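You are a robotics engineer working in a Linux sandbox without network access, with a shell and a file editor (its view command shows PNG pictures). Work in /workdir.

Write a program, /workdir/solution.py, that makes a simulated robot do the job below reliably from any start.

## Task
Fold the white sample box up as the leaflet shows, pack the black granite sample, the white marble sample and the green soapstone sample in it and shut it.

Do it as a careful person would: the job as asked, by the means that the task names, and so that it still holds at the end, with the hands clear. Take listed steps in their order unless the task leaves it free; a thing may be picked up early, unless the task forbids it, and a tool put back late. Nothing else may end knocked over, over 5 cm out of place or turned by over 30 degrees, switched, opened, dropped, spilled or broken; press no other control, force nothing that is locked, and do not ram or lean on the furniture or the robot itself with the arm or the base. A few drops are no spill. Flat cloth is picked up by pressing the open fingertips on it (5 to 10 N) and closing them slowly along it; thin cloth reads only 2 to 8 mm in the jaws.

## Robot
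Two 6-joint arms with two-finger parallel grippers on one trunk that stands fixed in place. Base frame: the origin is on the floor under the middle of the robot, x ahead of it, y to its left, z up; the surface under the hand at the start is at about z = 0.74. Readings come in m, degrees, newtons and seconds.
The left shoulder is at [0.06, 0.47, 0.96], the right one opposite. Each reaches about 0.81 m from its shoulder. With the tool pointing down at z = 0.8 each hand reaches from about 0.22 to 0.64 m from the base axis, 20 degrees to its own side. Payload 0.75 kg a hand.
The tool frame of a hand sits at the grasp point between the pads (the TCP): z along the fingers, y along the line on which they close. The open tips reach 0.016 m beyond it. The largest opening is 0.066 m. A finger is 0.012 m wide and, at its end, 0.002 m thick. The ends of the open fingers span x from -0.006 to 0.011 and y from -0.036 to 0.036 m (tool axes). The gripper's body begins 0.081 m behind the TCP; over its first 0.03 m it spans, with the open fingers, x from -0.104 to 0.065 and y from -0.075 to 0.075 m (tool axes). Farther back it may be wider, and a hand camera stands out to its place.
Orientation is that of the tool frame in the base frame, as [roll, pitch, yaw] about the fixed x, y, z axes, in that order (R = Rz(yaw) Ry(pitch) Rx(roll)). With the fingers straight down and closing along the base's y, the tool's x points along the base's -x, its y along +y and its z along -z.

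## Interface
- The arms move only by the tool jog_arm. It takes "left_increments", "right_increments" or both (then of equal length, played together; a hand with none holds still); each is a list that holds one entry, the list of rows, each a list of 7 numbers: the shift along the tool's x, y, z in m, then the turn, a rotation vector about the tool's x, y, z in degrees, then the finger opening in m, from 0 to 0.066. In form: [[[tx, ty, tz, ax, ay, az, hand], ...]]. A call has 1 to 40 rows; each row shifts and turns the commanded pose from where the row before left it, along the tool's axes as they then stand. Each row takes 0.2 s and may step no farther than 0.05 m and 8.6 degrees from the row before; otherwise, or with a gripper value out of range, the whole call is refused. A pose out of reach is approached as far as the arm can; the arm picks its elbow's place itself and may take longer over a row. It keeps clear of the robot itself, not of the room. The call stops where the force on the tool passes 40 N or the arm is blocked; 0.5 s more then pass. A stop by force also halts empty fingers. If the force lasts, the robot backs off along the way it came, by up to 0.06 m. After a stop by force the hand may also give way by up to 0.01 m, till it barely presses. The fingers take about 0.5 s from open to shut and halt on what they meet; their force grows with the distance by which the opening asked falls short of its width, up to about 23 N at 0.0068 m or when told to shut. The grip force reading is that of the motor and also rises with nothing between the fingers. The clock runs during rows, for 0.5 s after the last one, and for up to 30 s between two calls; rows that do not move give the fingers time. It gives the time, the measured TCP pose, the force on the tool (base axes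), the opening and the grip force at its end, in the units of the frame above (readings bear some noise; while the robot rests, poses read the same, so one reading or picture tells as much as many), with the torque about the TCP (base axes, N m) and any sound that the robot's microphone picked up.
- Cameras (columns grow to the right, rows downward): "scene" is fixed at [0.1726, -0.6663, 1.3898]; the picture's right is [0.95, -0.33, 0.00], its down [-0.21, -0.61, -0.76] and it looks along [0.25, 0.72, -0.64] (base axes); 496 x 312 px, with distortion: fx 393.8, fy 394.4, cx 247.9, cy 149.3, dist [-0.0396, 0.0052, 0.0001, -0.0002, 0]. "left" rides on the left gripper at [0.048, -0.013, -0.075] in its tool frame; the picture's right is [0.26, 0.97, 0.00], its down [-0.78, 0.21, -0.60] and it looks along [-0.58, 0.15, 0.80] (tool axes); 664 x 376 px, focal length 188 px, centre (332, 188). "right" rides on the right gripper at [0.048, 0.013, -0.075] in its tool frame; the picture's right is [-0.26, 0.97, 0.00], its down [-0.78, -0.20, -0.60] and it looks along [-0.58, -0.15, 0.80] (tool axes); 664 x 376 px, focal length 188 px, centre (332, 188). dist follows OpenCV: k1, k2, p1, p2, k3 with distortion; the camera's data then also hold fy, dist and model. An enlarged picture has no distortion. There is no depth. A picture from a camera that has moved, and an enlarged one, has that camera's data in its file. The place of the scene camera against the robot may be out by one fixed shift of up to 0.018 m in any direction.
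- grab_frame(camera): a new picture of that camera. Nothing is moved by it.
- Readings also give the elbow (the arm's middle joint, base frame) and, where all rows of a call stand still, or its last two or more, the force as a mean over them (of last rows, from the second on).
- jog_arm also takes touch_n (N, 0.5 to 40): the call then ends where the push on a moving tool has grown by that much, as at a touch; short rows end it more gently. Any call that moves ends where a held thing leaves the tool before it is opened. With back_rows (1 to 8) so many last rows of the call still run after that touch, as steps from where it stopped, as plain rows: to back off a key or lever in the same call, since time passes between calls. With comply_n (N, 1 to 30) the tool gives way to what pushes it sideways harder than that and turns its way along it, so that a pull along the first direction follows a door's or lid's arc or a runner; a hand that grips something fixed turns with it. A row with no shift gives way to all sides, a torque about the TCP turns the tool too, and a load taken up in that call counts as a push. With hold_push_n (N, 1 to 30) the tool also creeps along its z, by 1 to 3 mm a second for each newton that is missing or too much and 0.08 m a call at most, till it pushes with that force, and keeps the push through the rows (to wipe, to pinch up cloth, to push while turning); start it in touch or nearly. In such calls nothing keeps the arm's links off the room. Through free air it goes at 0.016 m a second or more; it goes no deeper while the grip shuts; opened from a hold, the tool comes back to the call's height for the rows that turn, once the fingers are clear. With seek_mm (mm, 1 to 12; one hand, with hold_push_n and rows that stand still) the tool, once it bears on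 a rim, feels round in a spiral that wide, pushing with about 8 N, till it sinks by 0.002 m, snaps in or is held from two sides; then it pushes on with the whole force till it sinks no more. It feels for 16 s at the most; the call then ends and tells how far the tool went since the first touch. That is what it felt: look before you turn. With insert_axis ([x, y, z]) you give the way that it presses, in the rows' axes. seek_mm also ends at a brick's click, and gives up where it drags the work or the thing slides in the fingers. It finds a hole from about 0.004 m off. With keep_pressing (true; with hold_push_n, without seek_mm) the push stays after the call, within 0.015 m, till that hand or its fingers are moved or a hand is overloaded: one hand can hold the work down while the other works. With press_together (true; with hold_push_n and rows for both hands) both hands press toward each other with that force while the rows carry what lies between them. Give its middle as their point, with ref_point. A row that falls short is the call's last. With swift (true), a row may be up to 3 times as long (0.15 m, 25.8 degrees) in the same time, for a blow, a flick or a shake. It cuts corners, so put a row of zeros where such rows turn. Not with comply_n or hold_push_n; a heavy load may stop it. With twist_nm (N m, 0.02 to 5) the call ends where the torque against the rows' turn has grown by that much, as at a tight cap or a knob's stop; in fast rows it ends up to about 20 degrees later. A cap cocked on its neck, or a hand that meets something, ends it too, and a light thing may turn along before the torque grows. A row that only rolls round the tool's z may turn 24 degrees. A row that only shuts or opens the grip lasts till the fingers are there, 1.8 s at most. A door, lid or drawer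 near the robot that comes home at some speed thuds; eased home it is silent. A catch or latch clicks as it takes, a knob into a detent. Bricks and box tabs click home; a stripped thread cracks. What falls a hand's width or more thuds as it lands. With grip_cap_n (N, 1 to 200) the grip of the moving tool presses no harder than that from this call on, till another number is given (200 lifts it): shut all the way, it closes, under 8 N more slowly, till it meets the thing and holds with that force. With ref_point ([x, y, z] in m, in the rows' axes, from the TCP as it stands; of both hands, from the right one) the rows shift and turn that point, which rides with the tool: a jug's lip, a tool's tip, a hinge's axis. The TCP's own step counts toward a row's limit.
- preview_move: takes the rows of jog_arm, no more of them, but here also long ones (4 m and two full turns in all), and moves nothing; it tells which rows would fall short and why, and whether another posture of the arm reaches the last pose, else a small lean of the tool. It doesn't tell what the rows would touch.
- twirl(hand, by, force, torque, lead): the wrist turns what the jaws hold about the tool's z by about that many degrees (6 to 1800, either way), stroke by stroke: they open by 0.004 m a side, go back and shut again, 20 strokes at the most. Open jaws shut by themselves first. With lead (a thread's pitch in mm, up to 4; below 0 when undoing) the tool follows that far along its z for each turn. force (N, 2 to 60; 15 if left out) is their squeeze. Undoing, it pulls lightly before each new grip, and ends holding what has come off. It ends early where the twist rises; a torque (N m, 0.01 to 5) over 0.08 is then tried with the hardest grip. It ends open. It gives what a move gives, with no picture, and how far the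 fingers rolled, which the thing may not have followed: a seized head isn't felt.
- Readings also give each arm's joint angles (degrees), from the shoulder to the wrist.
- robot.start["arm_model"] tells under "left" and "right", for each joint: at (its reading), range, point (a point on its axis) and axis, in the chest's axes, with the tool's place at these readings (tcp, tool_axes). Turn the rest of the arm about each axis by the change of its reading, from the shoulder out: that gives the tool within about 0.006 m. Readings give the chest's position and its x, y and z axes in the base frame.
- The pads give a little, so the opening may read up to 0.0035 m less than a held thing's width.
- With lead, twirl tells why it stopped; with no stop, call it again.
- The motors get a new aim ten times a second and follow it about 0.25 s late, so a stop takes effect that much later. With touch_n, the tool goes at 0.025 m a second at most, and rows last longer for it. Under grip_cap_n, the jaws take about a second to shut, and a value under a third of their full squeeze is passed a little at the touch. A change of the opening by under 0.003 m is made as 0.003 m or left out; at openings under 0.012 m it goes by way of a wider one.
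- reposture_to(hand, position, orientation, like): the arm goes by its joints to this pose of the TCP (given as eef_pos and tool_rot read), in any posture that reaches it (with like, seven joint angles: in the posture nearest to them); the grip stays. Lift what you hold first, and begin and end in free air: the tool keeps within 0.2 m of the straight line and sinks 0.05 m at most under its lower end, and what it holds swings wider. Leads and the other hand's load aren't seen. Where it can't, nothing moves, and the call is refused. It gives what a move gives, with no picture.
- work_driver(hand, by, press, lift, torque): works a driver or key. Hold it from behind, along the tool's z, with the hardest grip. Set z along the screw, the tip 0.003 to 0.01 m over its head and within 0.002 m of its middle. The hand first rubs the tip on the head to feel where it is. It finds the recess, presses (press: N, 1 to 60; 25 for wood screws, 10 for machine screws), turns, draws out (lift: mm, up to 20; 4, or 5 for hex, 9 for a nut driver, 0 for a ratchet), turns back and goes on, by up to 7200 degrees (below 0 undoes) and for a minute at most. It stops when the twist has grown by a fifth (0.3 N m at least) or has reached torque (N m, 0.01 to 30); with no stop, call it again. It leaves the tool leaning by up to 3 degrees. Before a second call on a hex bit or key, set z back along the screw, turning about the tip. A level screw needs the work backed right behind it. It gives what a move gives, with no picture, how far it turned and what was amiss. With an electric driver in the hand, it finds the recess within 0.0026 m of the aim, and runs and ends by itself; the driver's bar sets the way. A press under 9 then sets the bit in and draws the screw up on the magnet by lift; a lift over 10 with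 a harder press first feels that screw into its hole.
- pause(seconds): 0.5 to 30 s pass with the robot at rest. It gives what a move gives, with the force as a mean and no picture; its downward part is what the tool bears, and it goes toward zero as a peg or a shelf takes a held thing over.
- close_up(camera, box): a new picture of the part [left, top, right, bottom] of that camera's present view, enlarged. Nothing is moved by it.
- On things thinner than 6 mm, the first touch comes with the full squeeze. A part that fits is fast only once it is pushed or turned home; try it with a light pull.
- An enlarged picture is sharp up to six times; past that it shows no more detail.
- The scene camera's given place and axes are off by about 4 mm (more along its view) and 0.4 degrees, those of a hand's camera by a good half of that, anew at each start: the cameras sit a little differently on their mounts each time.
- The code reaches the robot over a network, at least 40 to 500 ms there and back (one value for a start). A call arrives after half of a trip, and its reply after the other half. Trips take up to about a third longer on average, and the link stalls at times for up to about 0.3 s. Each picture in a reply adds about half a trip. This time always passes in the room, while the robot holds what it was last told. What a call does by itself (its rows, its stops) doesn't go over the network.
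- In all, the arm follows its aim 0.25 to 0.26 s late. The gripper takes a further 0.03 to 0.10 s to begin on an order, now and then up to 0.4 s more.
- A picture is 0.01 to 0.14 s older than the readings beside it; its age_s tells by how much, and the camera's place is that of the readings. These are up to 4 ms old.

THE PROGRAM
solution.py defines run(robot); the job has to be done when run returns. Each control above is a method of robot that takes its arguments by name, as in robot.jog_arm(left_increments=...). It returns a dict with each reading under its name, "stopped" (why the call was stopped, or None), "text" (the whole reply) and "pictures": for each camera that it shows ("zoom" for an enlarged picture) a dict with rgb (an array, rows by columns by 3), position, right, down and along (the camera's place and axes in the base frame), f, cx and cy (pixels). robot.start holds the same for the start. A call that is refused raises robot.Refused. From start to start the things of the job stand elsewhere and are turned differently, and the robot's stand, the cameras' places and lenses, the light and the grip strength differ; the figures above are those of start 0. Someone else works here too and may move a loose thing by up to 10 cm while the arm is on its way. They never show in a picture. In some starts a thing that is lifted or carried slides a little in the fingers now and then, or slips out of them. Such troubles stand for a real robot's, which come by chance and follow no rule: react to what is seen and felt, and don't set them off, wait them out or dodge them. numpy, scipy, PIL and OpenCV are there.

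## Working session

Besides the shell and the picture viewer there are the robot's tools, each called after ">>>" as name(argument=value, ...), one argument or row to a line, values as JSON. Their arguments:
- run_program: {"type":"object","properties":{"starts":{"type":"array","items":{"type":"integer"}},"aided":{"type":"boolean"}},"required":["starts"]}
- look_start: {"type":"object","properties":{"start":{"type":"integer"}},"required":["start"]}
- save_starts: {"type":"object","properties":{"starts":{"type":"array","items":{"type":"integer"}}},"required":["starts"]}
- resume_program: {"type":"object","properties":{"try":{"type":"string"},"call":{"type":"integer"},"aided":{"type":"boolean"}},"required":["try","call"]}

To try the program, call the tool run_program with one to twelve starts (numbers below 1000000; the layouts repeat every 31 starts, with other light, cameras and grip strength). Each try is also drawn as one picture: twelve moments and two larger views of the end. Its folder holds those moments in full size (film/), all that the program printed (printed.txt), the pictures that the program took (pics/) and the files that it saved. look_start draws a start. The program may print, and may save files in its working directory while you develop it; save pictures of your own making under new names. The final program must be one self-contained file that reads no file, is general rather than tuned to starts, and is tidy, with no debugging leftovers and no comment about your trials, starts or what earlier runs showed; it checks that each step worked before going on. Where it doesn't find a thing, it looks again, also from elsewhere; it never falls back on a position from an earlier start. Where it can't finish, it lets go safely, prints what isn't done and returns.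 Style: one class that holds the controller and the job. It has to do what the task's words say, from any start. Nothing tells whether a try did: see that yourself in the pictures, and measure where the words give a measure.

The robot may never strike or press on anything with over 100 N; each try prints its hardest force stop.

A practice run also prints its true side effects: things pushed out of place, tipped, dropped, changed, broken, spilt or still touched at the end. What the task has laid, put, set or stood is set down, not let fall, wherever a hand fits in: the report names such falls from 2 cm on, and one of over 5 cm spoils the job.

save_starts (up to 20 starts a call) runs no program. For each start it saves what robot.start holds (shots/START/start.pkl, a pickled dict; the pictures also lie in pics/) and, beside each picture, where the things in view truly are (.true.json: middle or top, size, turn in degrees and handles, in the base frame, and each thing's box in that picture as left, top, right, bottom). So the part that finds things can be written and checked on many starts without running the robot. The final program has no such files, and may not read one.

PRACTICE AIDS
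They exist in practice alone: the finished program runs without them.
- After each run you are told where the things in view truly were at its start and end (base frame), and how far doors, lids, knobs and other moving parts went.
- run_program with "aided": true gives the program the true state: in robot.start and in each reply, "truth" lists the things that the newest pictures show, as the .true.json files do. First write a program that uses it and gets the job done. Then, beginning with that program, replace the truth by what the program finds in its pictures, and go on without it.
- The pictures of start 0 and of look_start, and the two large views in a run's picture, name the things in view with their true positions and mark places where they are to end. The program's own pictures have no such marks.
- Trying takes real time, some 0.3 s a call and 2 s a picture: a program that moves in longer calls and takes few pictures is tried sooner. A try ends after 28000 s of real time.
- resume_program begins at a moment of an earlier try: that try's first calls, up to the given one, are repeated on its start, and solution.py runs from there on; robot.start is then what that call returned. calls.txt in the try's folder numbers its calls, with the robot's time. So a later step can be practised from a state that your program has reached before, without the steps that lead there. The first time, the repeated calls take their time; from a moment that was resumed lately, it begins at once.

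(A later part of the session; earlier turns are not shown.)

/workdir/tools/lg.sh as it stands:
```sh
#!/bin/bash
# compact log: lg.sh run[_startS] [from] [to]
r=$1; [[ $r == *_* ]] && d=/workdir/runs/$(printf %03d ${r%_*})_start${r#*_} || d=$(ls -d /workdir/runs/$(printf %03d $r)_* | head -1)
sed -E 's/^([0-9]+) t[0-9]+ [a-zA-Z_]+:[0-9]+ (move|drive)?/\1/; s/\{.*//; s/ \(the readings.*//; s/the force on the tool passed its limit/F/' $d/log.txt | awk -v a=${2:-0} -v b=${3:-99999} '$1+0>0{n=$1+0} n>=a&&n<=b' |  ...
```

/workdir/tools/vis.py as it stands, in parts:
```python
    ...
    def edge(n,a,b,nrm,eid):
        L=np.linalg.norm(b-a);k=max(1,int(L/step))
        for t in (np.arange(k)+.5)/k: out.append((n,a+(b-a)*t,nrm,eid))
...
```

```bash
cd /workdir; sed -E 's/^([0-9]+) t[0-9]+ [a-zA-Z_]+:[0-9]+ (move|drive)?/\1/; s/\{.*//' runs/036_start0/log.txt | awk '$1+0>0{n=$1+0} n>=176' | cut -c1-170; echo; tools/lg.sh 36_15 228
```

```text
176 R tip 2,23,19 miss 3,2,-9 F -6,-4,-6 g0.0 box 421,38,180 
177travel L tip -116,-16,68 miss -1,-0,-0 F 15,-12,-0 g59.8 
178set_up left 
   seen 156 104 [ 419.8   38.3 -180.3] 
179 L tip -111,-18,7 miss 1,-2,-1 F 1,-0,4 g59.8 
180 L tip -109,-16,8 miss 2,-0,-0 F 15,-11,2 g2.2 front=43.2 sideL=88.7 front earL=85.2 box 419,37,180 
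181 L tip -110,-16,7 miss 1,-0,3 F -1,2,24 g2.2 box 420,36,180 
182sync left 
   seen 60 51 [ 418.4   36.6 -180. ] 
183 L tip -113,-17,14 miss -0,-0,7 F 4,-3,0 g2.2 sideL=87.7 front earL=84.1 box 422,37,180 tilt2 
184set_gap L tip -115,-17,14 miss -2,-0,7 F 2,-2,0 g50.4 sideL=83.8 front earL=80.1 box 423,36,180 
185 L tip -111,-19,58 miss 2,-2,-6 F -1,0,-5 g50.4 
186sync right 
   seen 132 102 [ 420.    35.6 -179.8] 
  choose right (0, -27, -1, 0) room 13.9 False False
187travel R tip 119,-3,67 miss 3,1,-2 F 2,2,3 g60.5 
188set_up right 
   seen 166 113 [ 420.2   36.3 -179.8] 
189 R tip 109,-4,9 miss -2,0,1 F 6,7,4 g60.5 
190 R tip 110,-6,10 miss -1,-2,2 F 0,1,2 g2.2 sideR=88.9 front earR=85.4 box 424,37,180 
191 R tip 111,-6,9 miss -1,-2,5 F 1,-1,24 g2.2 
  choose left (20, 0, 1) room 13.7 False False
192travel L tip 21,-164,88 miss 1,0,2 F -1,2,4 g44.3 
193set_up left 
   seen 84 49 [ 420.8   36.6 -180.1] 
194 L tip 20,-163,53 miss -0,0,1 F -1,2,4 g44.3 
195 L tip 18,-147,54 miss -2,0,3 F 6,-6,4 g44.3 front=48.5 top=6.0 inner=13.4 front earR=86.8 sideL=82.3 
196 L tip 24,-83,70 miss 4,2,-2 F 7,-9,2 g43.6 front=90.6 top=8.8 inner=15.6 sideR=89.8 front earR=90.1 sideL=79.6 front earL=91.2 
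197 L tip 24,-68,58 miss 4,1,-3 F 6,-10,7 g43.9 top=31.7 inner=28.4 front earR=106.8 front earL=95.5 
198 L tip 24,-62,44 miss 4,-2,-4 F 6,-6,9 g44.6 top=59.7 front earR=103.9 sideL=83.9 front earL=98.2 
199 L tip 24,-65,28 miss 4,-6,-6 F 6,-3,9 g44.6 top=81.5 inner=41.0 front earR=92.5 sideL=88.3 front earL=93.9 
200 L tip 24,-92,60 miss 4,-13,-14 F -7,5,-4 g44.3 front=65.4 top=50.4 inner=23.6 front earR=88.1 sideL=83.8 front earL=85.4 
201travel L tip 27,-95,79 miss 2,-4,-2 F -4,3,-5 g44.3 front=51.0 top=40.5 inner=19.7 front earR=87.2 front earL=82.2 
202sync left 
   seen 97 85 [ 421.3   37.  -180.3] 
203_run_code 
  choose left (20, 27, 1) room 9.7 False False
204travel L tip 24,-103,112 miss -0,-1,-2 F 11,-6,1 g15.1 front=47.3 front earL=81.1 
205set_up left 
   seen 242 189 [ 420.7   38.3 -180. ] 
206 L tip 23,-105,84 miss -1,-0,0 F 0,0,3 g12.2 
207 L tip 24,-102,75 miss -0,1,-0 F 8,-6,2 g16.2 front=48.2 
208 L tip 23,-84,54 miss -1,2,-0 F 10,-8,6 g44.3 front=65.2 top=68.2 inner=28.9 front earR=88.1 sideL=81.5 front earL=84.6 
209 L tip 23,-67,38 miss -1,-4,-5 F 10,-6,7 g48.6 front=87.5 top=79.0 inner=33.3 front earR=89.5 sideL=87.6 front earL=91.3 
210 L tip 22,-65,28 miss -2,-6,-5 F 11,-7,8 g42.8 top=96.5 inner=37.2 sideL=90.0 front earL=89.8 
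211 L tip 22,-65,24 miss -2,-6,-0 F 10,-5,8 g33.8 top=97.7 inner=49.1 box 424,37,180 
212 L tip 22,-67,22 miss -2,-4,2 F 11,-3,9 g25.9 front=88.6 inner=60.1 box 424,38,181 
213 L tip 22,-65,23 miss -2,1,7 F 9,-1,13 g19.4 box 424,40,181 
214 L tip 22,-65,23 miss -2,3,7 F -11,9,3 g19.1 top=96.6 inner=61.7 
215set_gap L tip 22,-65,23 miss -2,3,7 F -9,8,3 g18.7 
216set_gap L tip 22,-64,23 miss -2,4,7 F -7,6,1 g30.2 top=95.4 inner=53.8 
217 L tip 24,-70,71 miss -0,-2,-5 F -1,-0,-5 g29.9 front=51.2 top=55.7 inner=32.9 front earR=87.2 sideL=83.7 front earL=82.2 
218sync left 
   seen 101 90 [ 420.9   40.5 -178.7] 
219 R tip 112,-3,9 miss 0,-1,2 F -4,-7,-3 g2.2 box 423,38,181 
220set_gap R tip 113,-3,9 miss 1,-1,1 F -3,-4,-2 g50.0 sideR=85.8 front earR=83.8 box 423,39,181 
221 R tip 110,1,57 miss -2,3,-7 F -1,-1,-6 g50.0 
222sync left 
   seen 103 89 [ 419.3   39.2 -179.3] 
223_run_code 

229 R tip 108,-4,10 miss -3,-0,2 F 3,3,3 g3.2 front=36.1 sideR=89.9 front earR=85.7 front earL=79.0 box 372,40,181 
230 R tip 108,-4,6 miss -3,1,2 F -7,-8,20 g3.5 box 371,39,181 
 choose left (20, 9, 1) room 11.8 False False
234 L tip 24,-154,50 miss -0,-3,2 F 8,-12,7 g43.0 front=35.0 top=7.0 inner=17.3 box 371,38,181 
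235 L tip 29,-84,71 miss 4,3,-1 F 6,-9,2 g43.4 front=86.7 inner=15.3 sideR=92.0 front earR=89.5 sideL=80.3 front earL=88.9 
236 L tip 29,-67,60 miss 4,1,-2 F 7,-10,6 g43.0 front=90.7 top=23.9 inner=28.3 front earL=93.1 
237 L tip 28,-61,48 miss 4,0,-1 F 5,-7,10 g44.1 top=52.8 sideL=82.3 front earL=97.2 
238 L tip 28,-61,34 miss 4,-2,-1 F 6,-5,13 g44.1 front=89.8 top=71.6 inner=41.8 sideL=86.9 front earL=93.9 
239 L tip 26,-89,64 miss 2,-10,-12 F -7,6,-4 g43.7 front=67.6 top=41.3 inner=20.4 sideL=84.8 front earL=86.2 
240travel L tip 27,-90,83 miss 0,-1,-1 F 0,1,-5 g43.7 front=49.9 top=35.8 inner=18.2 front earL=82.5 
 choose left (-20, 9, 1) room 12.8 False False
245 L tip -18,-105,86 miss -2,-1,1 F -3,1,4 g9.5 box 371,37,181 
246 L tip -17,-102,77 miss -1,1,1 F -3,-0,4 g14.3 front=50.7 top=37.1 
247 L tip -15,-82,54 miss 1,2,1 F 6,-6,5 g44.4 front=64.5 top=65.2 inner=30.3 sideL=82.8 front earL=84.7 
248 L tip -15,-65,38 miss 0,-2,-3 F 7,-6,5 g48.6 front=85.2 top=72.9 inner=34.1 sideL=88.8 front earL=101.2 
249 L tip -15,-65,28 miss 0,-6,-2 F 7,-7,7 g43.0 top=85.8 inner=40.9 sideL=89.7 front earL=89.3 
250 L tip -15,-65,21 miss 0,-6,-2 F 8,-5,8 g33.6 front=88.2 top=97.7 inner=46.4 box 371,38,181 
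251 L tip -16,-68,18 miss 0,-6,-0 F 7,-2,7 g26.2 inner=58.7 box 371,39,182 
252 L tip -15,-68,19 miss 0,-2,4 F 10,-3,10 g19.9 inner=60.4 box 371,40,182 
253 L tip -15,-68,19 miss 0,0,4 F -4,6,1 g19.6 top=96.2 inner=62.4 
255set_gap L tip -17,-66,19 miss -1,2,4 F -2,4,-0 g30.4 top=94.4 inner=52.9 
256 L tip -16,-70,72 miss -0,-2,-3 F -0,1,-4 g30.4 front=50.1 top=54.8 inner=32.7 sideL=84.5 front earL=82.6 
258 R tip 111,-1,7 miss -2,3,-1 F -4,-6,-5 g3.2 box 368,39,183 
259set_gap R tip 116,-4,9 miss 3,-0,2 F -2,-4,-3 g49.7 front=49.2 sideR=84.1 front earR=82.0 box 377,40,181 
260 R tip 115,-1,60 miss 2,3,-4 F 1,0,-6 g49.7 box 378,39,181 
```

```bash
cd /workdir
tools/lg.sh 36_26 12 130 | cut -c1-130 | grep -v "^ roll" | head -90
```

```text
15drag L tip 17,-58,3 miss 3,1,0 F -8,9,13 g0.0 R tip 68,148,3 miss -13,8,-0 F -6,14,19 g0.0 box 435,49,155 
16drag L tip 16,-58,36 miss 2,0,-7 F -2,1,-5 g0.0 R tip 81,142,42 miss 1,1,-1 F -0,1,-5 g0.0 box 435,50,155 
21drag L tip -2,-27,4 miss 4,1,1 F -1,6,12 g0.0 R tip 41,179,3 miss 4,2,0 F -3,9,6 g0.0 box 436,53,153 
22drag L tip -5,-27,41 miss 1,1,-2 F 1,1,-6 g0.0 R tip 41,178,42 miss 4,0,-1 F 1,1,-5 g0.0 box 437,53,153 
28drag L tip -2,-23,39 miss 1,1,-4 F -6,2,-5 g0.0 R tip 33,183,42 miss -0,0,-1 F -1,2,-4 g0.0 box 436,53,152 
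== sideL 0.0
 choose right (-50, 16, -1, 0) room 8.9 False False
39 R tip -124,48,7 miss 2,2,1 F -9,-16,21 g62.9 sideL=10.7 
40 R tip -122,49,13 miss 2,3,1 F -7,-6,23 g61.6 sideL=24.6 
41 R tip -119,49,17 miss 2,3,-1 F -6,-11,24 g50.2 sideL=10.2 
42 R tip -124,47,21 miss -3,2,3 F -2,-1,0 g65.8 box 435,54,152 
== sideL 7.852088174733485
 choose right (0, 36, 1, 15) room 2.2 [ 25. -40. 3.] [-1.9 3.6 -9.1]
48travel R tip -139,-5,42 miss 1,-1,1 F 6,10,3 g45.0 box 436,54,152 
52 R tip -124,-3,27 miss 1,0,1 F -9,1,-3 g46.3 sideL=38.6 
53 R tip -114,-3,37 miss -6,1,-1 F -12,-17,-6 g43.7 sideL=58.0 
54 R tip -96,-2,39 miss -4,2,-1 F -12,-14,-4 g39.3 sideL=86.9 
55 R tip -81,-2,33 miss -3,2,1 F -8,-12,-2 g33.5 sideL=116.8 
56 R tip -74,-2,25 miss -3,2,5 F -5,3,16 g24.7 sideL=141.2 front earL=-11.8 back earL=-11.8 
57 R tip -80,-5,20 miss -11,-1,14 F -2,3,22 g16.9 sideL=148.2 front earL=-33.1 back earL=-33.1 
58 R tip -79,1,41 miss -9,4,-3 F -6,-11,-5 g16.4 sideL=125.8 front earL=-14.4 back earL=-14.4 
59sync right sideL=124.6 
== sideL 39.23635675957993
60 L tip 27,-40,22 miss 1,0,-6 F -11,0,-6 g0.0 sideL=80.8 
65drag L tip -27,-31,3 miss 0,1,-0 F 20,-3,18 g0.0 R tip 1,178,4 miss -6,3,1 F -4,14,21 g0.0 box 448,55,149 
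66drag L tip -27,-32,35 miss 0,1,-8 F -6,2,-5 g0.0 R tip 7,176,40 miss 0,1,-3 F 0,2,-6 g0.0 box 449,55,149 
71drag L tip -16,-24,3 miss 0,2,0 F 22,-2,18 g0.0 R tip 1,182,4 miss -4,-0,1 F -6,0,9 g0.0 box 452,54,148 
== sideR 0.21323374445636478
 choose left (0, 0, -1, 0) room 20.4 False False
83 L tip 127,0,6 miss 2,0,0 F 17,-2,26 g56.4 sideR=9.8 
84 L tip 122,1,10 miss -3,1,-1 F 12,-2,21 g48.1 sideR=0.0 box 455,52,148 
85 L tip 123,1,12 miss -1,1,1 F 3,0,3 g65.8 box 459,48,148 
== sideR 0.05481104611826382
 choose left (0, 0, -1, 0) room 20.4 False False
94set_gap L tip 128,-1,2 miss -0,-1,1 F 9,-1,25 g58.0 box 458,49,148 
95 L tip 127,-1,6 miss 2,-1,1 F 15,-3,25 g57.5 sideR=10.3 
96 L tip 121,-0,10 miss -4,-0,-1 F 11,-1,21 g47.1 sideR=0.9 box 461,47,148 
97 L tip 123,1,12 miss -2,1,2 F -0,2,4 g65.5 box 466,43,148 
== sideR 0.5621989092585711
 choose left (0, 0, -1, 0) room 20.4 False False
107set_gap L tip 128,-1,2 miss -0,-1,1 F 4,0,26 g58.5 box 464,44,148 
108 L tip 128,-1,6 miss 2,-1,1 F 17,-2,26 g58.0 sideR=11.4 box 465,44,148 
109 L tip 124,0,11 miss 0,0,-0 F 18,-3,26 g55.4 sideR=21.6 box 467,41,148 
110 L tip 117,0,14 miss -4,0,-3 F 14,-2,22 g43.2 sideR=5.4 box 469,40,148 
111 L tip 119,1,19 miss -2,1,3 F 16,-3,7 g65.3 box 474,36,148 
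== sideR 4.358826200361321
 choose left (0, 0, -1, 0) room 14.2 False False
119set_gap L tip 128,-1,2 miss -0,-1,1 F 7,0,23 g57.5 box 473,36,148 
120 L tip 127,-1,6 miss 1,-1,0 F 17,-3,25 g56.9 sideR=15.5 
121 L tip 124,-0,11 miss -0,-0,-0 F 16,-3,23 g53.3 sideR=25.8 box 476,34,148 
122 L tip 118,1,15 miss -3,1,-1 F 19,-4,24 g46.3 sideR=32.9 box 483,28,148 
123 L tip 120,2,20 miss -1,2,3 F 18,-4,7 g65.3 sideR=11.7 box 487,24,147 
130drag L tip 60,-35,4 miss 2,-5,1 F -14,1,7 g0.0 R tip -25,152,3 miss 15,-4,0 F 12,14,20 g0.0 box 487,43,154 
```

```bash
cd /workdir && tools/lg.sh 36_3 12 136 | cut -c1-140 | grep -v "^ roll" | head -70; grep -E "station|worth" runs/036_start3/log.txt
```

```text
16drag L tip 10,134,5 miss 7,11,2 F -6,11,19 g0.0 R tip -25,-89,3 miss -2,-3,0 F 7,13,13 g0.0 box 384,-47,344 
17drag L tip 1,124,36 miss -1,1,-7 F 4,-2,-4 g0.0 R tip -27,-92,33 miss -4,-7,-10 F -0,-1,-5 g0.0 box 382,-49,344 
== sideR 0.2372993376934529
 choose right (-25, 0, -1, 0) room 11.6 False False
26set_gap R tip 127,-25,2 miss -1,-0,1 F 9,8,24 g59.6 box 384,-49,344 
27 R tip 127,-25,6 miss 2,-0,1 F 11,11,21 g59.1 sideR=10.2 
28 R tip 126,-25,12 miss 1,-0,1 F 12,11,23 g58.2 sideR=23.2 
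29 R tip 119,-25,15 miss -2,0,-1 F 8,6,20 g45.8 sideR=9.8 box 383,-49,344 
30 R tip 124,-25,20 miss 3,-0,3 F 5,5,4 g65.3 box 380,-49,344 
31 R tip 119,-29,33 miss -3,-4,-13 F -0,0,-5 g65.8 box 377,-50,343 
== sideR 7.908753909288135
 choose right (0, 9, -1, 0) room 9.4 [-25. 40. 3.] [ 4.4 -0.8 -8.9]
40 R tip 127,2,18 miss 2,-3,-6 F 16,9,-3 g46.2 sideR=28.3 box 376,-50,343 
41 R tip 117,-1,30 miss 8,-5,-6 F 16,15,-2 g45.8 sideR=47.8 box 375,-51,342 
42 R tip 95,-3,29 miss 4,-7,-10 F 14,12,-2 g39.1 sideR=81.4 
43 R tip 82,-2,26 miss 3,-7,-8 F 13,11,-0 g32.9 sideR=120.7 
44 R tip 79,-3,21 miss 8,-7,-1 F 15,9,11 g23.9 sideR=139.1 front earR=-7.8 back earR=-7.8 
45 R tip 80,-2,19 miss 11,-7,13 F 1,-6,26 g17.3 sideR=144.2 front earR=-21.9 back earR=-21.8 
46 R tip 76,-3,32 miss 6,-8,-11 F 2,-2,-5 g15.9 sideR=133.2 front earR=-7.4 back earR=-7.4 
== sideR 35.3378369496381
48 L tip -24,46,19 miss -1,3,-9 F 6,-6,-6 g0.0 sideR=89.9 box 345,-38,341 
49travel L tip -162,342,218 miss 1,-4,4 F 1,-1,4 g0.0 sideR=83.6 box 341,-36,340 
50travel R tip 14,-16,37 miss 14,9,19 F 5,6,13 g1.8 sideR=93.8 box 273,-73,359 
51travel L tip 2,186,19 miss 2,1,1 F -9,4,3 g0.0 box 273,-74,359 
52drag L tip -1,185,0 miss -1,0,-3 F -2,0,3 g0.0 R tip 14,-16,37 miss 14,9,34 F 0,4,-1 g1.8 sideR=92.8 !! stopped in row 4 (right hand): F a
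53drag L tip -6,186,1 miss 12,2,-2 F -7,3,2 g0.0 R tip 17,-14,35 miss -58,-11,32 F 5,11,0 g1.8 sideR=91.6 box 275,-78,1 !! stopped in row 4 
54drag L tip -19,183,37 miss -0,-1,-6 F 2,-0,-5 g0.0 R tip 65,-5,35 miss -10,-2,-8 F -1,2,-1 g1.8 sideR=89.3 box 336,-131,27 
55sync left box 336,-132,27 
 LOST BOX
56travel R tip 17,-51,36 miss 17,-26,18 F 11,-11,18 g6.9 front=1.2 back=4.0 sideR=117.8 box 283,-211,20 tilt4 
57travel L tip 2,185,12 miss 2,-0,-6 F 1,-7,-4 g0.0 wingL=-3.2 box 284,-211,20 tilt4 
58drag L tip 1,185,4 miss 1,-0,1 F 1,5,14 g0.0 R tip 18,-49,28 miss 18,-24,25 F -2,-13,37 g9.0 front=7.0 top=5.9 inner=4.8 back=0.5 sideR=12
59drag L tip 0,183,4 miss -204,-16,1 F -0,-7,-0 g0.0 R tip 28,-52,34 miss -98,-57,31 F 6,-1,4 g4.1 sideR=103.1 box 286,-210,20 !! stopped in
60drag L tip 201,203,39 miss -4,4,-4 F -1,-0,-5 g0.0 R tip 114,9,35 miss -12,4,-8 F -7,-4,2 g1.8 front=0.3 top=0.9 inner=1.0 sideR=88.4 fron
 LOST BOX
62travel R tip 7,-39,33 miss 7,-14,15 F 4,-11,33 g3.9 sideR=104.9 sideL=4.1 box 226,-142,358 tilt2 
63travel L tip -2,187,17 miss -2,2,-1 F 4,-9,-5 g0.0 sideR=103.8 wingL=0.0 box 226,-141,358 tilt2 
64drag L tip -2,189,3 miss -2,4,0 F 1,-0,-5 g0.0 R tip 20,-28,32 miss 20,-3,29 F 2,0,-3 g1.8 sideR=95.0 wingR=1.5 box 231,-135,0 tilt2 !! st
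65drag L tip 11,192,2 miss -129,-26,-1 F 3,-6,-1 g0.0 R tip 27,-20,32 miss -103,-28,29 F 6,6,-2 g1.8 sideR=92.9 box 236,-125,0 !! stopped in
66drag L tip 135,219,42 miss -5,2,-1 F -1,-0,-5 g0.0 R tip 117,18,33 miss -13,10,-10 F 2,2,-5 g1.8 sideR=88.7 box 317,-70,358 tilt1 
 LOST BOX
== sideL 0.0
 choose right (-50, -24, -1, 0) room -8.7 False False
68travel R tip 24,-33,31 miss 24,-8,13 F 12,-4,15 g3.2 sideR=100.3 sideL=-1.9 box 230,-105,355 
69travel L tip -3,184,21 miss -3,-1,3 F 7,-8,-5 g0.0 box 230,-104,355 
70drag L tip -2,186,3 miss -2,1,0 F 3,-4,0 g0.0 R tip 29,-27,31 miss 29,-2,28 F 3,2,-0 g2.1 sideR=94.4 box 232,-102,356 !! stopped in row 4 
71drag L tip -1,185,3 miss -97,-27,0 F 4,-5,2 g0.0 R tip 32,-25,27 miss -75,-28,24 F 6,8,-3 g1.8 sideR=92.5 box 233,-102,356 !! stopped in r
72drag L tip 95,216,40 miss -2,3,-3 F 0,0,-6 g0.0 R tip 87,15,36 miss -21,12,-7 F 3,5,-5 g1.8 sideR=87.1 wingR=0.2 sideL=-0.1 box 290,-81,4 
 LOST BOX
74travel R tip 48,-50,45 miss 48,-25,27 F 4,-0,-6 g8.3 front=-1.8 top=-0.5 inner=-0.2 back=5.1 lid=1.4 sideR=92.8 sideL=-2.0 box 228,-138,35
76drag L tip 1,185,3 miss 1,0,0 F 0,-3,-0 g0.0 R tip 51,-45,34 miss 51,-20,31 F 5,4,-2 g7.6 lid=0.4 flap=1.4 sideR=95.9 box 231,-134,359 til
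77drag L tip 2,186,3 miss -153,-24,0 F 2,-4,3 g0.0 R tip 54,-47,27 miss -80,-48,24 F 7,5,1 g8.0 front=0.3 back=-0.0 sideR=94.5 box 232,-134,
78drag L tip 152,212,38 miss -3,2,-5 F 1,0,-5 g0.0 R tip 115,12,32 miss -19,11,-11 F 1,1,-5 g2.1 sideR=87.9 sideL=-0.3 box 302,-118,24 tilt1
 LOST BOX
80travel R tip 59,-68,65 miss 59,-43,47 F -5,-4,1 g2.8 back=5.7 lid=3.2 sideR=91.8 sideL=-2.1 box 281,-209,18 tilt12 !! stopped in row 9 (ri
81travel L tip 1,183,18 miss 1,-2,-0 F 2,-9,-5 g0.0 back=4.8 sideR=89.7 box 279,-215,24 tilt12 
82drag L tip 0,179,6 miss 0,-6,3 F 0,-3,0 g0.0 R tip 50,-68,37 miss 50,-43,34 F 6,-0,-2 g2.3 lid=0.9 flap=0.0 sideR=97.7 wingL=-7.2 box 277,
83drag L tip 7,182,6 miss -214,-0,3 F 3,-6,2 g0.0 R tip 52,-71,29 miss -78,-64,26 F 9,2,1 g1.8 front=9.0 top=4.9 inner=3.7 back=0.4 lid=-0.4
84drag L tip 213,184,39 miss -9,1,-4 F 3,-4,-5 g0.0 R tip 112,13,31 miss -18,19,-12 F 3,1,-5 g1.8 front=0.1 top=0.9 inner=1.0 sideR=87.7 fro
 LOST BOX
 choose right (25, -16, 1, 0) room -8.9 False False
86travel R tip 33,-48,28 miss 33,-23,10 F 18,-12,9 g6.2 sideR=107.5 sideL=-5.9 box 215,-132,349 
87travel L tip -6,183,19 miss -6,-2,1 F 4,-7,-5 g0.0 wingL=0.0 box 215,-132,350 
88drag L tip -4,186,12 miss -4,1,9 F 2,-3,-5 g0.0 R tip 45,-49,29 miss 45,-24,26 F 6,2,-1 g2.5 sideR=94.1 back earL=-2.8 box 220,-133,350 !!
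89drag L tip 15,194,4 miss -92,-19,1 F 2,-2,2 g0.0 R tip 50,-41,28 miss -97,-48,25 F 8,7,-0 g2.3 box 223,-129,352 !! stopped in row 4 (right
90drag L tip 107,217,40 miss 0,5,-3 F 0,0,-4 g0.0 R tip 115,28,30 miss -32,21,-13 F 1,3,-5 g1.8 sideR=87.4 sideL=-0.2 box 288,-96,14 tilt1 
 LOST BOX
92travel R tip 36,-53,47 miss 36,-28,29 F 2,-3,-4 g8.0 front=1.1 back=-1.3 sideR=90.2 sideL=-1.5 box 222,-153,359 tilt5 !! stopped in row 10
93travel L tip 4,184,19 miss 4,-1,1 F 2,-1,2 g0.0 box 222,-153,358 tilt5 
94drag L tip 3,185,3 miss 3,-0,-0 F -1,3,0 g0.0 R tip 38,-50,30 miss 38,-25,27 F 0,-1,-2 g7.8 back=-2.4 lid=1.7 flap=1.4 sideR=95.2 wingL=-3
   worth here 0.00, best 1.00
   worth here 0.74, best 1.00
   worth here 0.85, best 1.00
  station [405.4   2.7  -9.1] [380. -50. -14.] -3.44 1.88
   worth here 0.00, best 1.00
   worth here 0.93, best 1.00
  station [377.3 -49.2 -17.5] [440. -50.   7.] -4.07 1.73
   worth here 0.00, best 1.00
  station [317. -70.  -2.] [420. -50.   0.] -23.00 0.73
   worth here 0.00, best 1.00
  station [285. -89.   5.] [420. -50.  14.] -23.00 0.70
   worth here 0.00, best 1.00
  station [ 288. -103.   12.] [400. -50.  21.] -23.00 0.71
   worth here 0.00, best 1.00
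  station [ 226. -152.    8.] [400. -50.  21.] -23.00 0.63
```

```bash
cd /workdir && for s in 26 0 15; do echo "## $s"; awk '/choose/{c=$0} /pinch:.* set_gap/{print c} /pinch:.*set_gap|pinch:[0-9]+ press|roll/{print}' runs/036_start$s/log.txt | sed -E 's/^([0-9]+) t[0-9]+ [a-z]+:[0-9]+ [a-z_]+/\1/' | tr -s ' ' | awk '/^ roll/{printf " |%s %s %s\n",$2,$4,$6;next}{printf "%s",$0} /choose|set_gap/{print ""}' | sed 's/tip //; s/ box / b/' | cut -c1-170 | head -44; done
```

```text
## 26
 |-2.2 0.3 29
 |-2.2 0.1 30
 choose right (-50, 16, -1, 0) room 8.9 False False
38 R -124,48,3 miss 4,2,0 F -6,-5,23 g63.7  |5.1 13.2 32
 |15.1 13.4 33
 |26.6 0.1 34
 |-3.2 0.3 22
 choose left (0, 0, -1, 0) room 20.4 False False
82 L 128,-0,2 miss 0,-0,1 F 10,-1,25 g56.7  |5.0 13.3 20
 |14.1 0.1 23
 |-2.7 0.0 21
 choose left (0, 0, -1, 0) room 20.4 False False
94 L 128,-1,2 miss -0,-1,1 F 9,-1,25 g58.0 b458,49,148  |5.0 14.1 20
 |13.8 0.1 23
 |-2.9 0.0 22
 choose left (0, 0, -1, 0) room 20.4 False False
107 L 128,-1,2 miss -0,-1,1 F 4,0,26 g58.5 b464,44,148  |5.3 13.8 21
 |14.4 14.2 19
 |25.7 0.0 21
 |-2.5 0.0 21
 choose left (0, 0, -1, 0) room 14.2 False False
119 L 128,-1,2 miss -0,-1,1 F 7,0,23 g57.5 b473,36,148  |5.0 15.4 20
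 |14.3 13.8 21
 |25.7 7.8 21
## 0
 |-2.5 0.1 30
 |-2.5 0.1 35
 choose left (0, 0, 1, 0) room 20.4 False False
20 L -126,0,2 miss 2,0,0 F -6,7,18 g60.8 b371,59,219  |4.9 12.3 35
 |14.9 13.3 37
 |26.3 12.7 33
 |-3.0 0.0 27
 |-2.6 0.1 29
 choose left (25, 0, -1, 0) room 20.0 False False
51 L 127,25,2 miss -1,0,1 F 4,-0,21 g60.1 b370,58,219  |4.6 12.4 31
 |14.4 11.6 30
 |25.8 0.2 27
 |-2.5 0.0 21
 choose left (0, 0, 1, 0) room 15.8 False False
156 L 1,-136,2 miss 1,2,1 F 5,-8,25 g60.5  |5.2 11.8 21
 |15.3 12.2 19
 |32.9 10.0 18
## 15
 |-2.9 0.4 29
 |-2.5 0.8 32
 choose left (25, 0, 1, 0) room 18.2 False False
37 L -125,-25,1 miss 3,-0,-0 F -7,8,20 g63.0  |4.5 12.4 34
 |14.1 13.0 36
 |26.2 11.3 37
 |-2.6 0.5 30
 |-2.6 0.1 34
 choose left (0, 0, -1, 0) room 20.4 False False
74 L 125,-1,1 miss -3,-1,0 F 4,0,19 g62.6 b425,56,212  |4.7 13.3 33
 |14.4 12.5 30
 |26.2 10.6 27
 |-2.4 0.5 23
 choose left (0, 0, -1, 0) room 15.7 False False
193 L 1,-138,1 miss 1,0,-0 F 3,-8,26 g60.5 b378,48,182  |5.4 13.3 22
 |15.0 13.2 20
 |32.9 10.8 17
```

```bash
cd /workdir && for s in 26 0 15 3; do echo "## $s"; grep -E "station|drag:[0-9]+ move_both|drag:[0-9]+  *[LR]|:[0-9]+ drag" runs/036_start$s/log.txt | sed -E 's/^([0-9]+) t[0-9]+ [a-z_]+:[0-9]+ [a-z_]+/\1/; s/g0.0//g; s/tip //g' | cut -c1-150 | head -16; done
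```

```text
## 26
  station [446.5  14.1 161.6] [440.  50. 145.] 2.18 2.60
14 L 0,-27,3 miss 0,-2,0 F 8,-6,19  R 3,187,3 miss 3,2,-0 F 5,3,16  
15 L 17,-58,3 miss 3,1,0 F -8,9,13  R 68,148,3 miss -13,8,-0 F -6,14,19  box 435,49,155 
16 L 16,-58,36 miss 2,0,-7 F -2,1,-5  R 81,142,42 miss 1,1,-1 F -0,1,-5  box 435,50,155 
20 L 0,-25,4 miss 0,0,1 F 6,-4,15  R 2,187,3 miss 2,2,-0 F -0,-4,17  
21 L -2,-27,4 miss 4,1,1 F -1,6,12  R 41,179,3 miss 4,2,0 F -3,9,6  box 436,53,153 
22 L -5,-27,41 miss 1,1,-2 F 1,1,-6  R 41,178,42 miss 4,0,-1 F 1,1,-5  box 437,53,153 
26 L -0,-25,4 miss -0,-0,1 F 9,-3,18  R -1,185,4 miss -1,0,1 F -0,5,15  
27 L -4,-25,4 miss -1,-1,1 F 4,-0,12  R 20,185,4 miss -13,2,1 F -9,7,16  
28 L -2,-23,39 miss 1,1,-4 F -6,2,-5  R 33,183,42 miss -0,0,-1 F -1,2,-4  box 436,53,152 
  station [439.5  52.6 152.5] [460.  50. 145.] 1.75 1.81
64 L 1,-25,3 miss 1,-0,0 F -5,2,17  R 1,185,4 miss 1,0,1 F 2,1,19  
65 L -27,-31,3 miss 0,1,-0 F 20,-3,18  R 1,178,4 miss -6,3,1 F -4,14,21  box 448,55,149 
66 L -27,-32,35 miss 0,1,-8 F -6,2,-5  R 7,176,40 miss 0,1,-3 F 0,2,-6  box 449,55,149 
70 L 2,-25,3 miss 2,-0,-0 F -5,-0,18  R 0,183,4 miss 0,-2,1 F 2,2,16  
71 L -16,-24,3 miss 0,2,0 F 22,-2,18  R 1,182,4 miss -4,-0,1 F -6,0,9  box 452,54,148 
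## 0
  station [ 370.1   56.7 -140.9] [ 370.1   56.7 -140.9] 2.99 2.99
  station [ 369.2   57.6 -140.7] [ 369.2   57.6 -140.7] 1.98 1.98
  station [ 376.6   63.5 -140.8] [ 420.   50. -187.] 2.51 2.69
77 L 0,-25,3 miss 0,-0,0 F -1,-10,17  R 2,185,3 miss 2,-0,-0 F -1,0,17  
78 L -30,26,3 miss 14,-0,0 F 7,-15,19  R 113,184,3 miss 1,17,-0 F -14,5,10  sideL=82.4 box 419,37,195 
79 L -46,24,40 miss -1,-3,-3 F 1,0,-4  R 117,166,38 miss 5,-1,-5 F -1,-0,-6  box 420,39,194 
83 L 0,-26,2 miss 0,-1,-1 F 2,-4,18  R 2,186,2 miss 2,1,-1 F 8,2,15  
84 L -8,-39,3 miss 5,-2,-0 F 5,2,9  R 65,164,3 miss -4,8,-0 F -12,0,9  box 415,50,184 
85 L -13,-39,41 miss 1,-2,-2 F -1,4,-5  R 70,156,37 miss 2,1,-6 F -1,0,-5  box 414,50,184 
89 L 1,-27,3 miss 1,-2,0 F -3,4,17  R 1,185,3 miss 1,0,0 F 4,5,16  
90 L -8,-21,3 miss 9,2,0 F 14,-11,19  R 21,189,3 miss -8,7,-0 F -15,-3,9  box 418,45,181 
91 L -17,-27,40 miss 0,-3,-3 F -0,1,-5  R 33,182,35 miss 4,1,-8 F -0,2,-6  box 418,45,180 
  station [ 420.    39.1 -180.3] [ 420.    39.1 -180.3] 1.82 1.82
## 15
  station [ 427.5   85.9 -167.5] [ 400.   50. -145.] 2.47 2.72
14 L 1,-27,3 miss 1,-2,0 F -3,4,18  R 0,184,2 miss 0,-1,-1 F -1,-1,15  
15 L 32,-2,2 miss -18,-11,-1 F -7,-13,15  R -32,196,2 miss 6,-5,-1 F 9,-0,19  box 424,74,201 
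16 L 54,8,40 miss 4,-1,-3 F -0,-0,-5  R -33,202,29 miss 4,2,-14 F 0,-0,-5  box 423,73,201 
20 L 2,-26,2 miss 2,-1,-1 F -1,-1,16  R 2,185,2 miss 2,-0,-1 F -6,-2,18  
21 L 42,-14,2 miss 0,-5,-1 F -2,-13,18  R -12,189,2 miss 4,-4,-1 F -0,-6,17  box 424,70,205 
22 L 44,-11,41 miss 2,-2,-2 F -0,-1,-5  R -14,193,35 miss 2,-0,-8 F 0,-1,-5  box 425,69,205 
26 L -1,-26,2 miss -1,-1,-1 F 1,-4,16  R 1,185,2 miss 1,0,-1 F 5,2,17  
27 L 40,-20,2 miss -1,-4,-1 F -8,7,7  R -0,187,2 miss 2,-2,-1 F 11,-3,15  box 422,66,206 
28 L 43,-18,41 miss 2,-2,-2 F -0,-2,-5  R 0,189,36 miss 3,-0,-7 F 0,-0,-5  
  station [ 420.7   63.8 -152.8] [ 420.   50. -145.] 1.67 1.81
62 L -2,-28,3 miss -2,-3,-0 F 1,-6,17  R 0,184,2 miss 0,-1,-1 F -8,-2,15  
63 L 2,-14,2 miss -12,-5,-1 F -3,-15,17  R -21,196,2 miss 2,-1,-1 F 22,-0,18  box 426,56,212 
64 L 15,-11,40 miss 2,-2,-3 F 1,-0,-5  R -20,198,33 miss 2,0,-10 F -1,-0,-4  
  station [ 430.1   54.2 -148. ] [ 400.   50. -187.] -7.68 2.65
100 L -1,-27,3 miss -1,-2,0 F 1,-10,19  R 0,182,3 miss 0,-3,-0 F 2,-1,16  
## 3
  station [405.4   2.7  -9.1] [380. -50. -14.] -3.44 1.88
15 L 1,185,6 miss 1,-0,3 F -1,2,18  R -2,-30,3 miss -2,-5,0 F 5,6,17  
16 L 10,134,5 miss 7,11,2 F -6,11,19  R -25,-89,3 miss -2,-3,0 F 7,13,13  box 384,-47,344 
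17 L 1,124,36 miss -1,1,-7 F 4,-2,-4  R -27,-92,33 miss -4,-7,-10 F -0,-1,-5  box 382,-49,344 
  station [377.3 -49.2 -17.5] [440. -50.   7.] -4.07 1.73
52 L -1,185,0 miss -1,0,-3 F -2,0,3  R 14,-16,37 miss 14,9,34 F 0,4,-1 g1.8 sideR=92.8 !! stopped in row 4 (right hand): the force on the tool passed 
53 L -6,186,1 miss 12,2,-2 F -7,3,2  R 17,-14,35 miss -58,-11,32 F 5,11,0 g1.8 sideR=91.6 box 275,-78,1 !! stopped in row 4 (right hand): the force on
54 L -19,183,37 miss -0,-1,-6 F 2,-0,-5  R 65,-5,35 miss -10,-2,-8 F -1,2,-1 g1.8 sideR=89.3 box 336,-131,27 
58 L 1,185,4 miss 1,-0,1 F 1,5,14  R 18,-49,28 miss 18,-24,25 F -2,-13,37 g9.0 front=7.0 top=5.9 inner=4.8 back=0.5 sideR=123.6 front earR=-9.4 wingL=
59 L 0,183,4 miss -204,-16,1 F -0,-7,-0  R 28,-52,34 miss -98,-57,31 F 6,-1,4 g4.1 sideR=103.1 box 286,-210,20 !! stopped in row 2 (right hand): the f
60 L 201,203,39 miss -4,4,-4 F -1,-0,-5  R 114,9,35 miss -12,4,-8 F -7,-4,2 g1.8 front=0.3 top=0.9 inner=1.0 sideR=88.4 front earR=-7.5 box 320,-99,9 
64 L -2,189,3 miss -2,4,0 F 1,-0,-5  R 20,-28,32 miss 20,-3,29 F 2,0,-3 g1.8 sideR=95.0 wingR=1.5 box 231,-135,0 tilt2 !! stopped in row 4 (right hand
65 L 11,192,2 miss -129,-26,-1 F 3,-6,-1  R 27,-20,32 miss -103,-28,29 F 6,6,-2 g1.8 sideR=92.9 box 236,-125,0 !! stopped in row 3 (right hand): the f
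66 L 135,219,42 miss -5,2,-1 F -1,-0,-5  R 117,18,33 miss -13,10,-10 F 2,2,-5 g1.8 sideR=88.7 box 317,-70,358 tilt1 
  station [317. -70.  -2.] [420. -50.   0.] -23.00 0.73
70 L -2,186,3 miss -2,1,0 F 3,-4,0  R 29,-27,31 miss 29,-2,28 F 3,2,-0 g2.1 sideR=94.4 box 232,-102,356 !! stopped in row 4 (right hand): the force on
```

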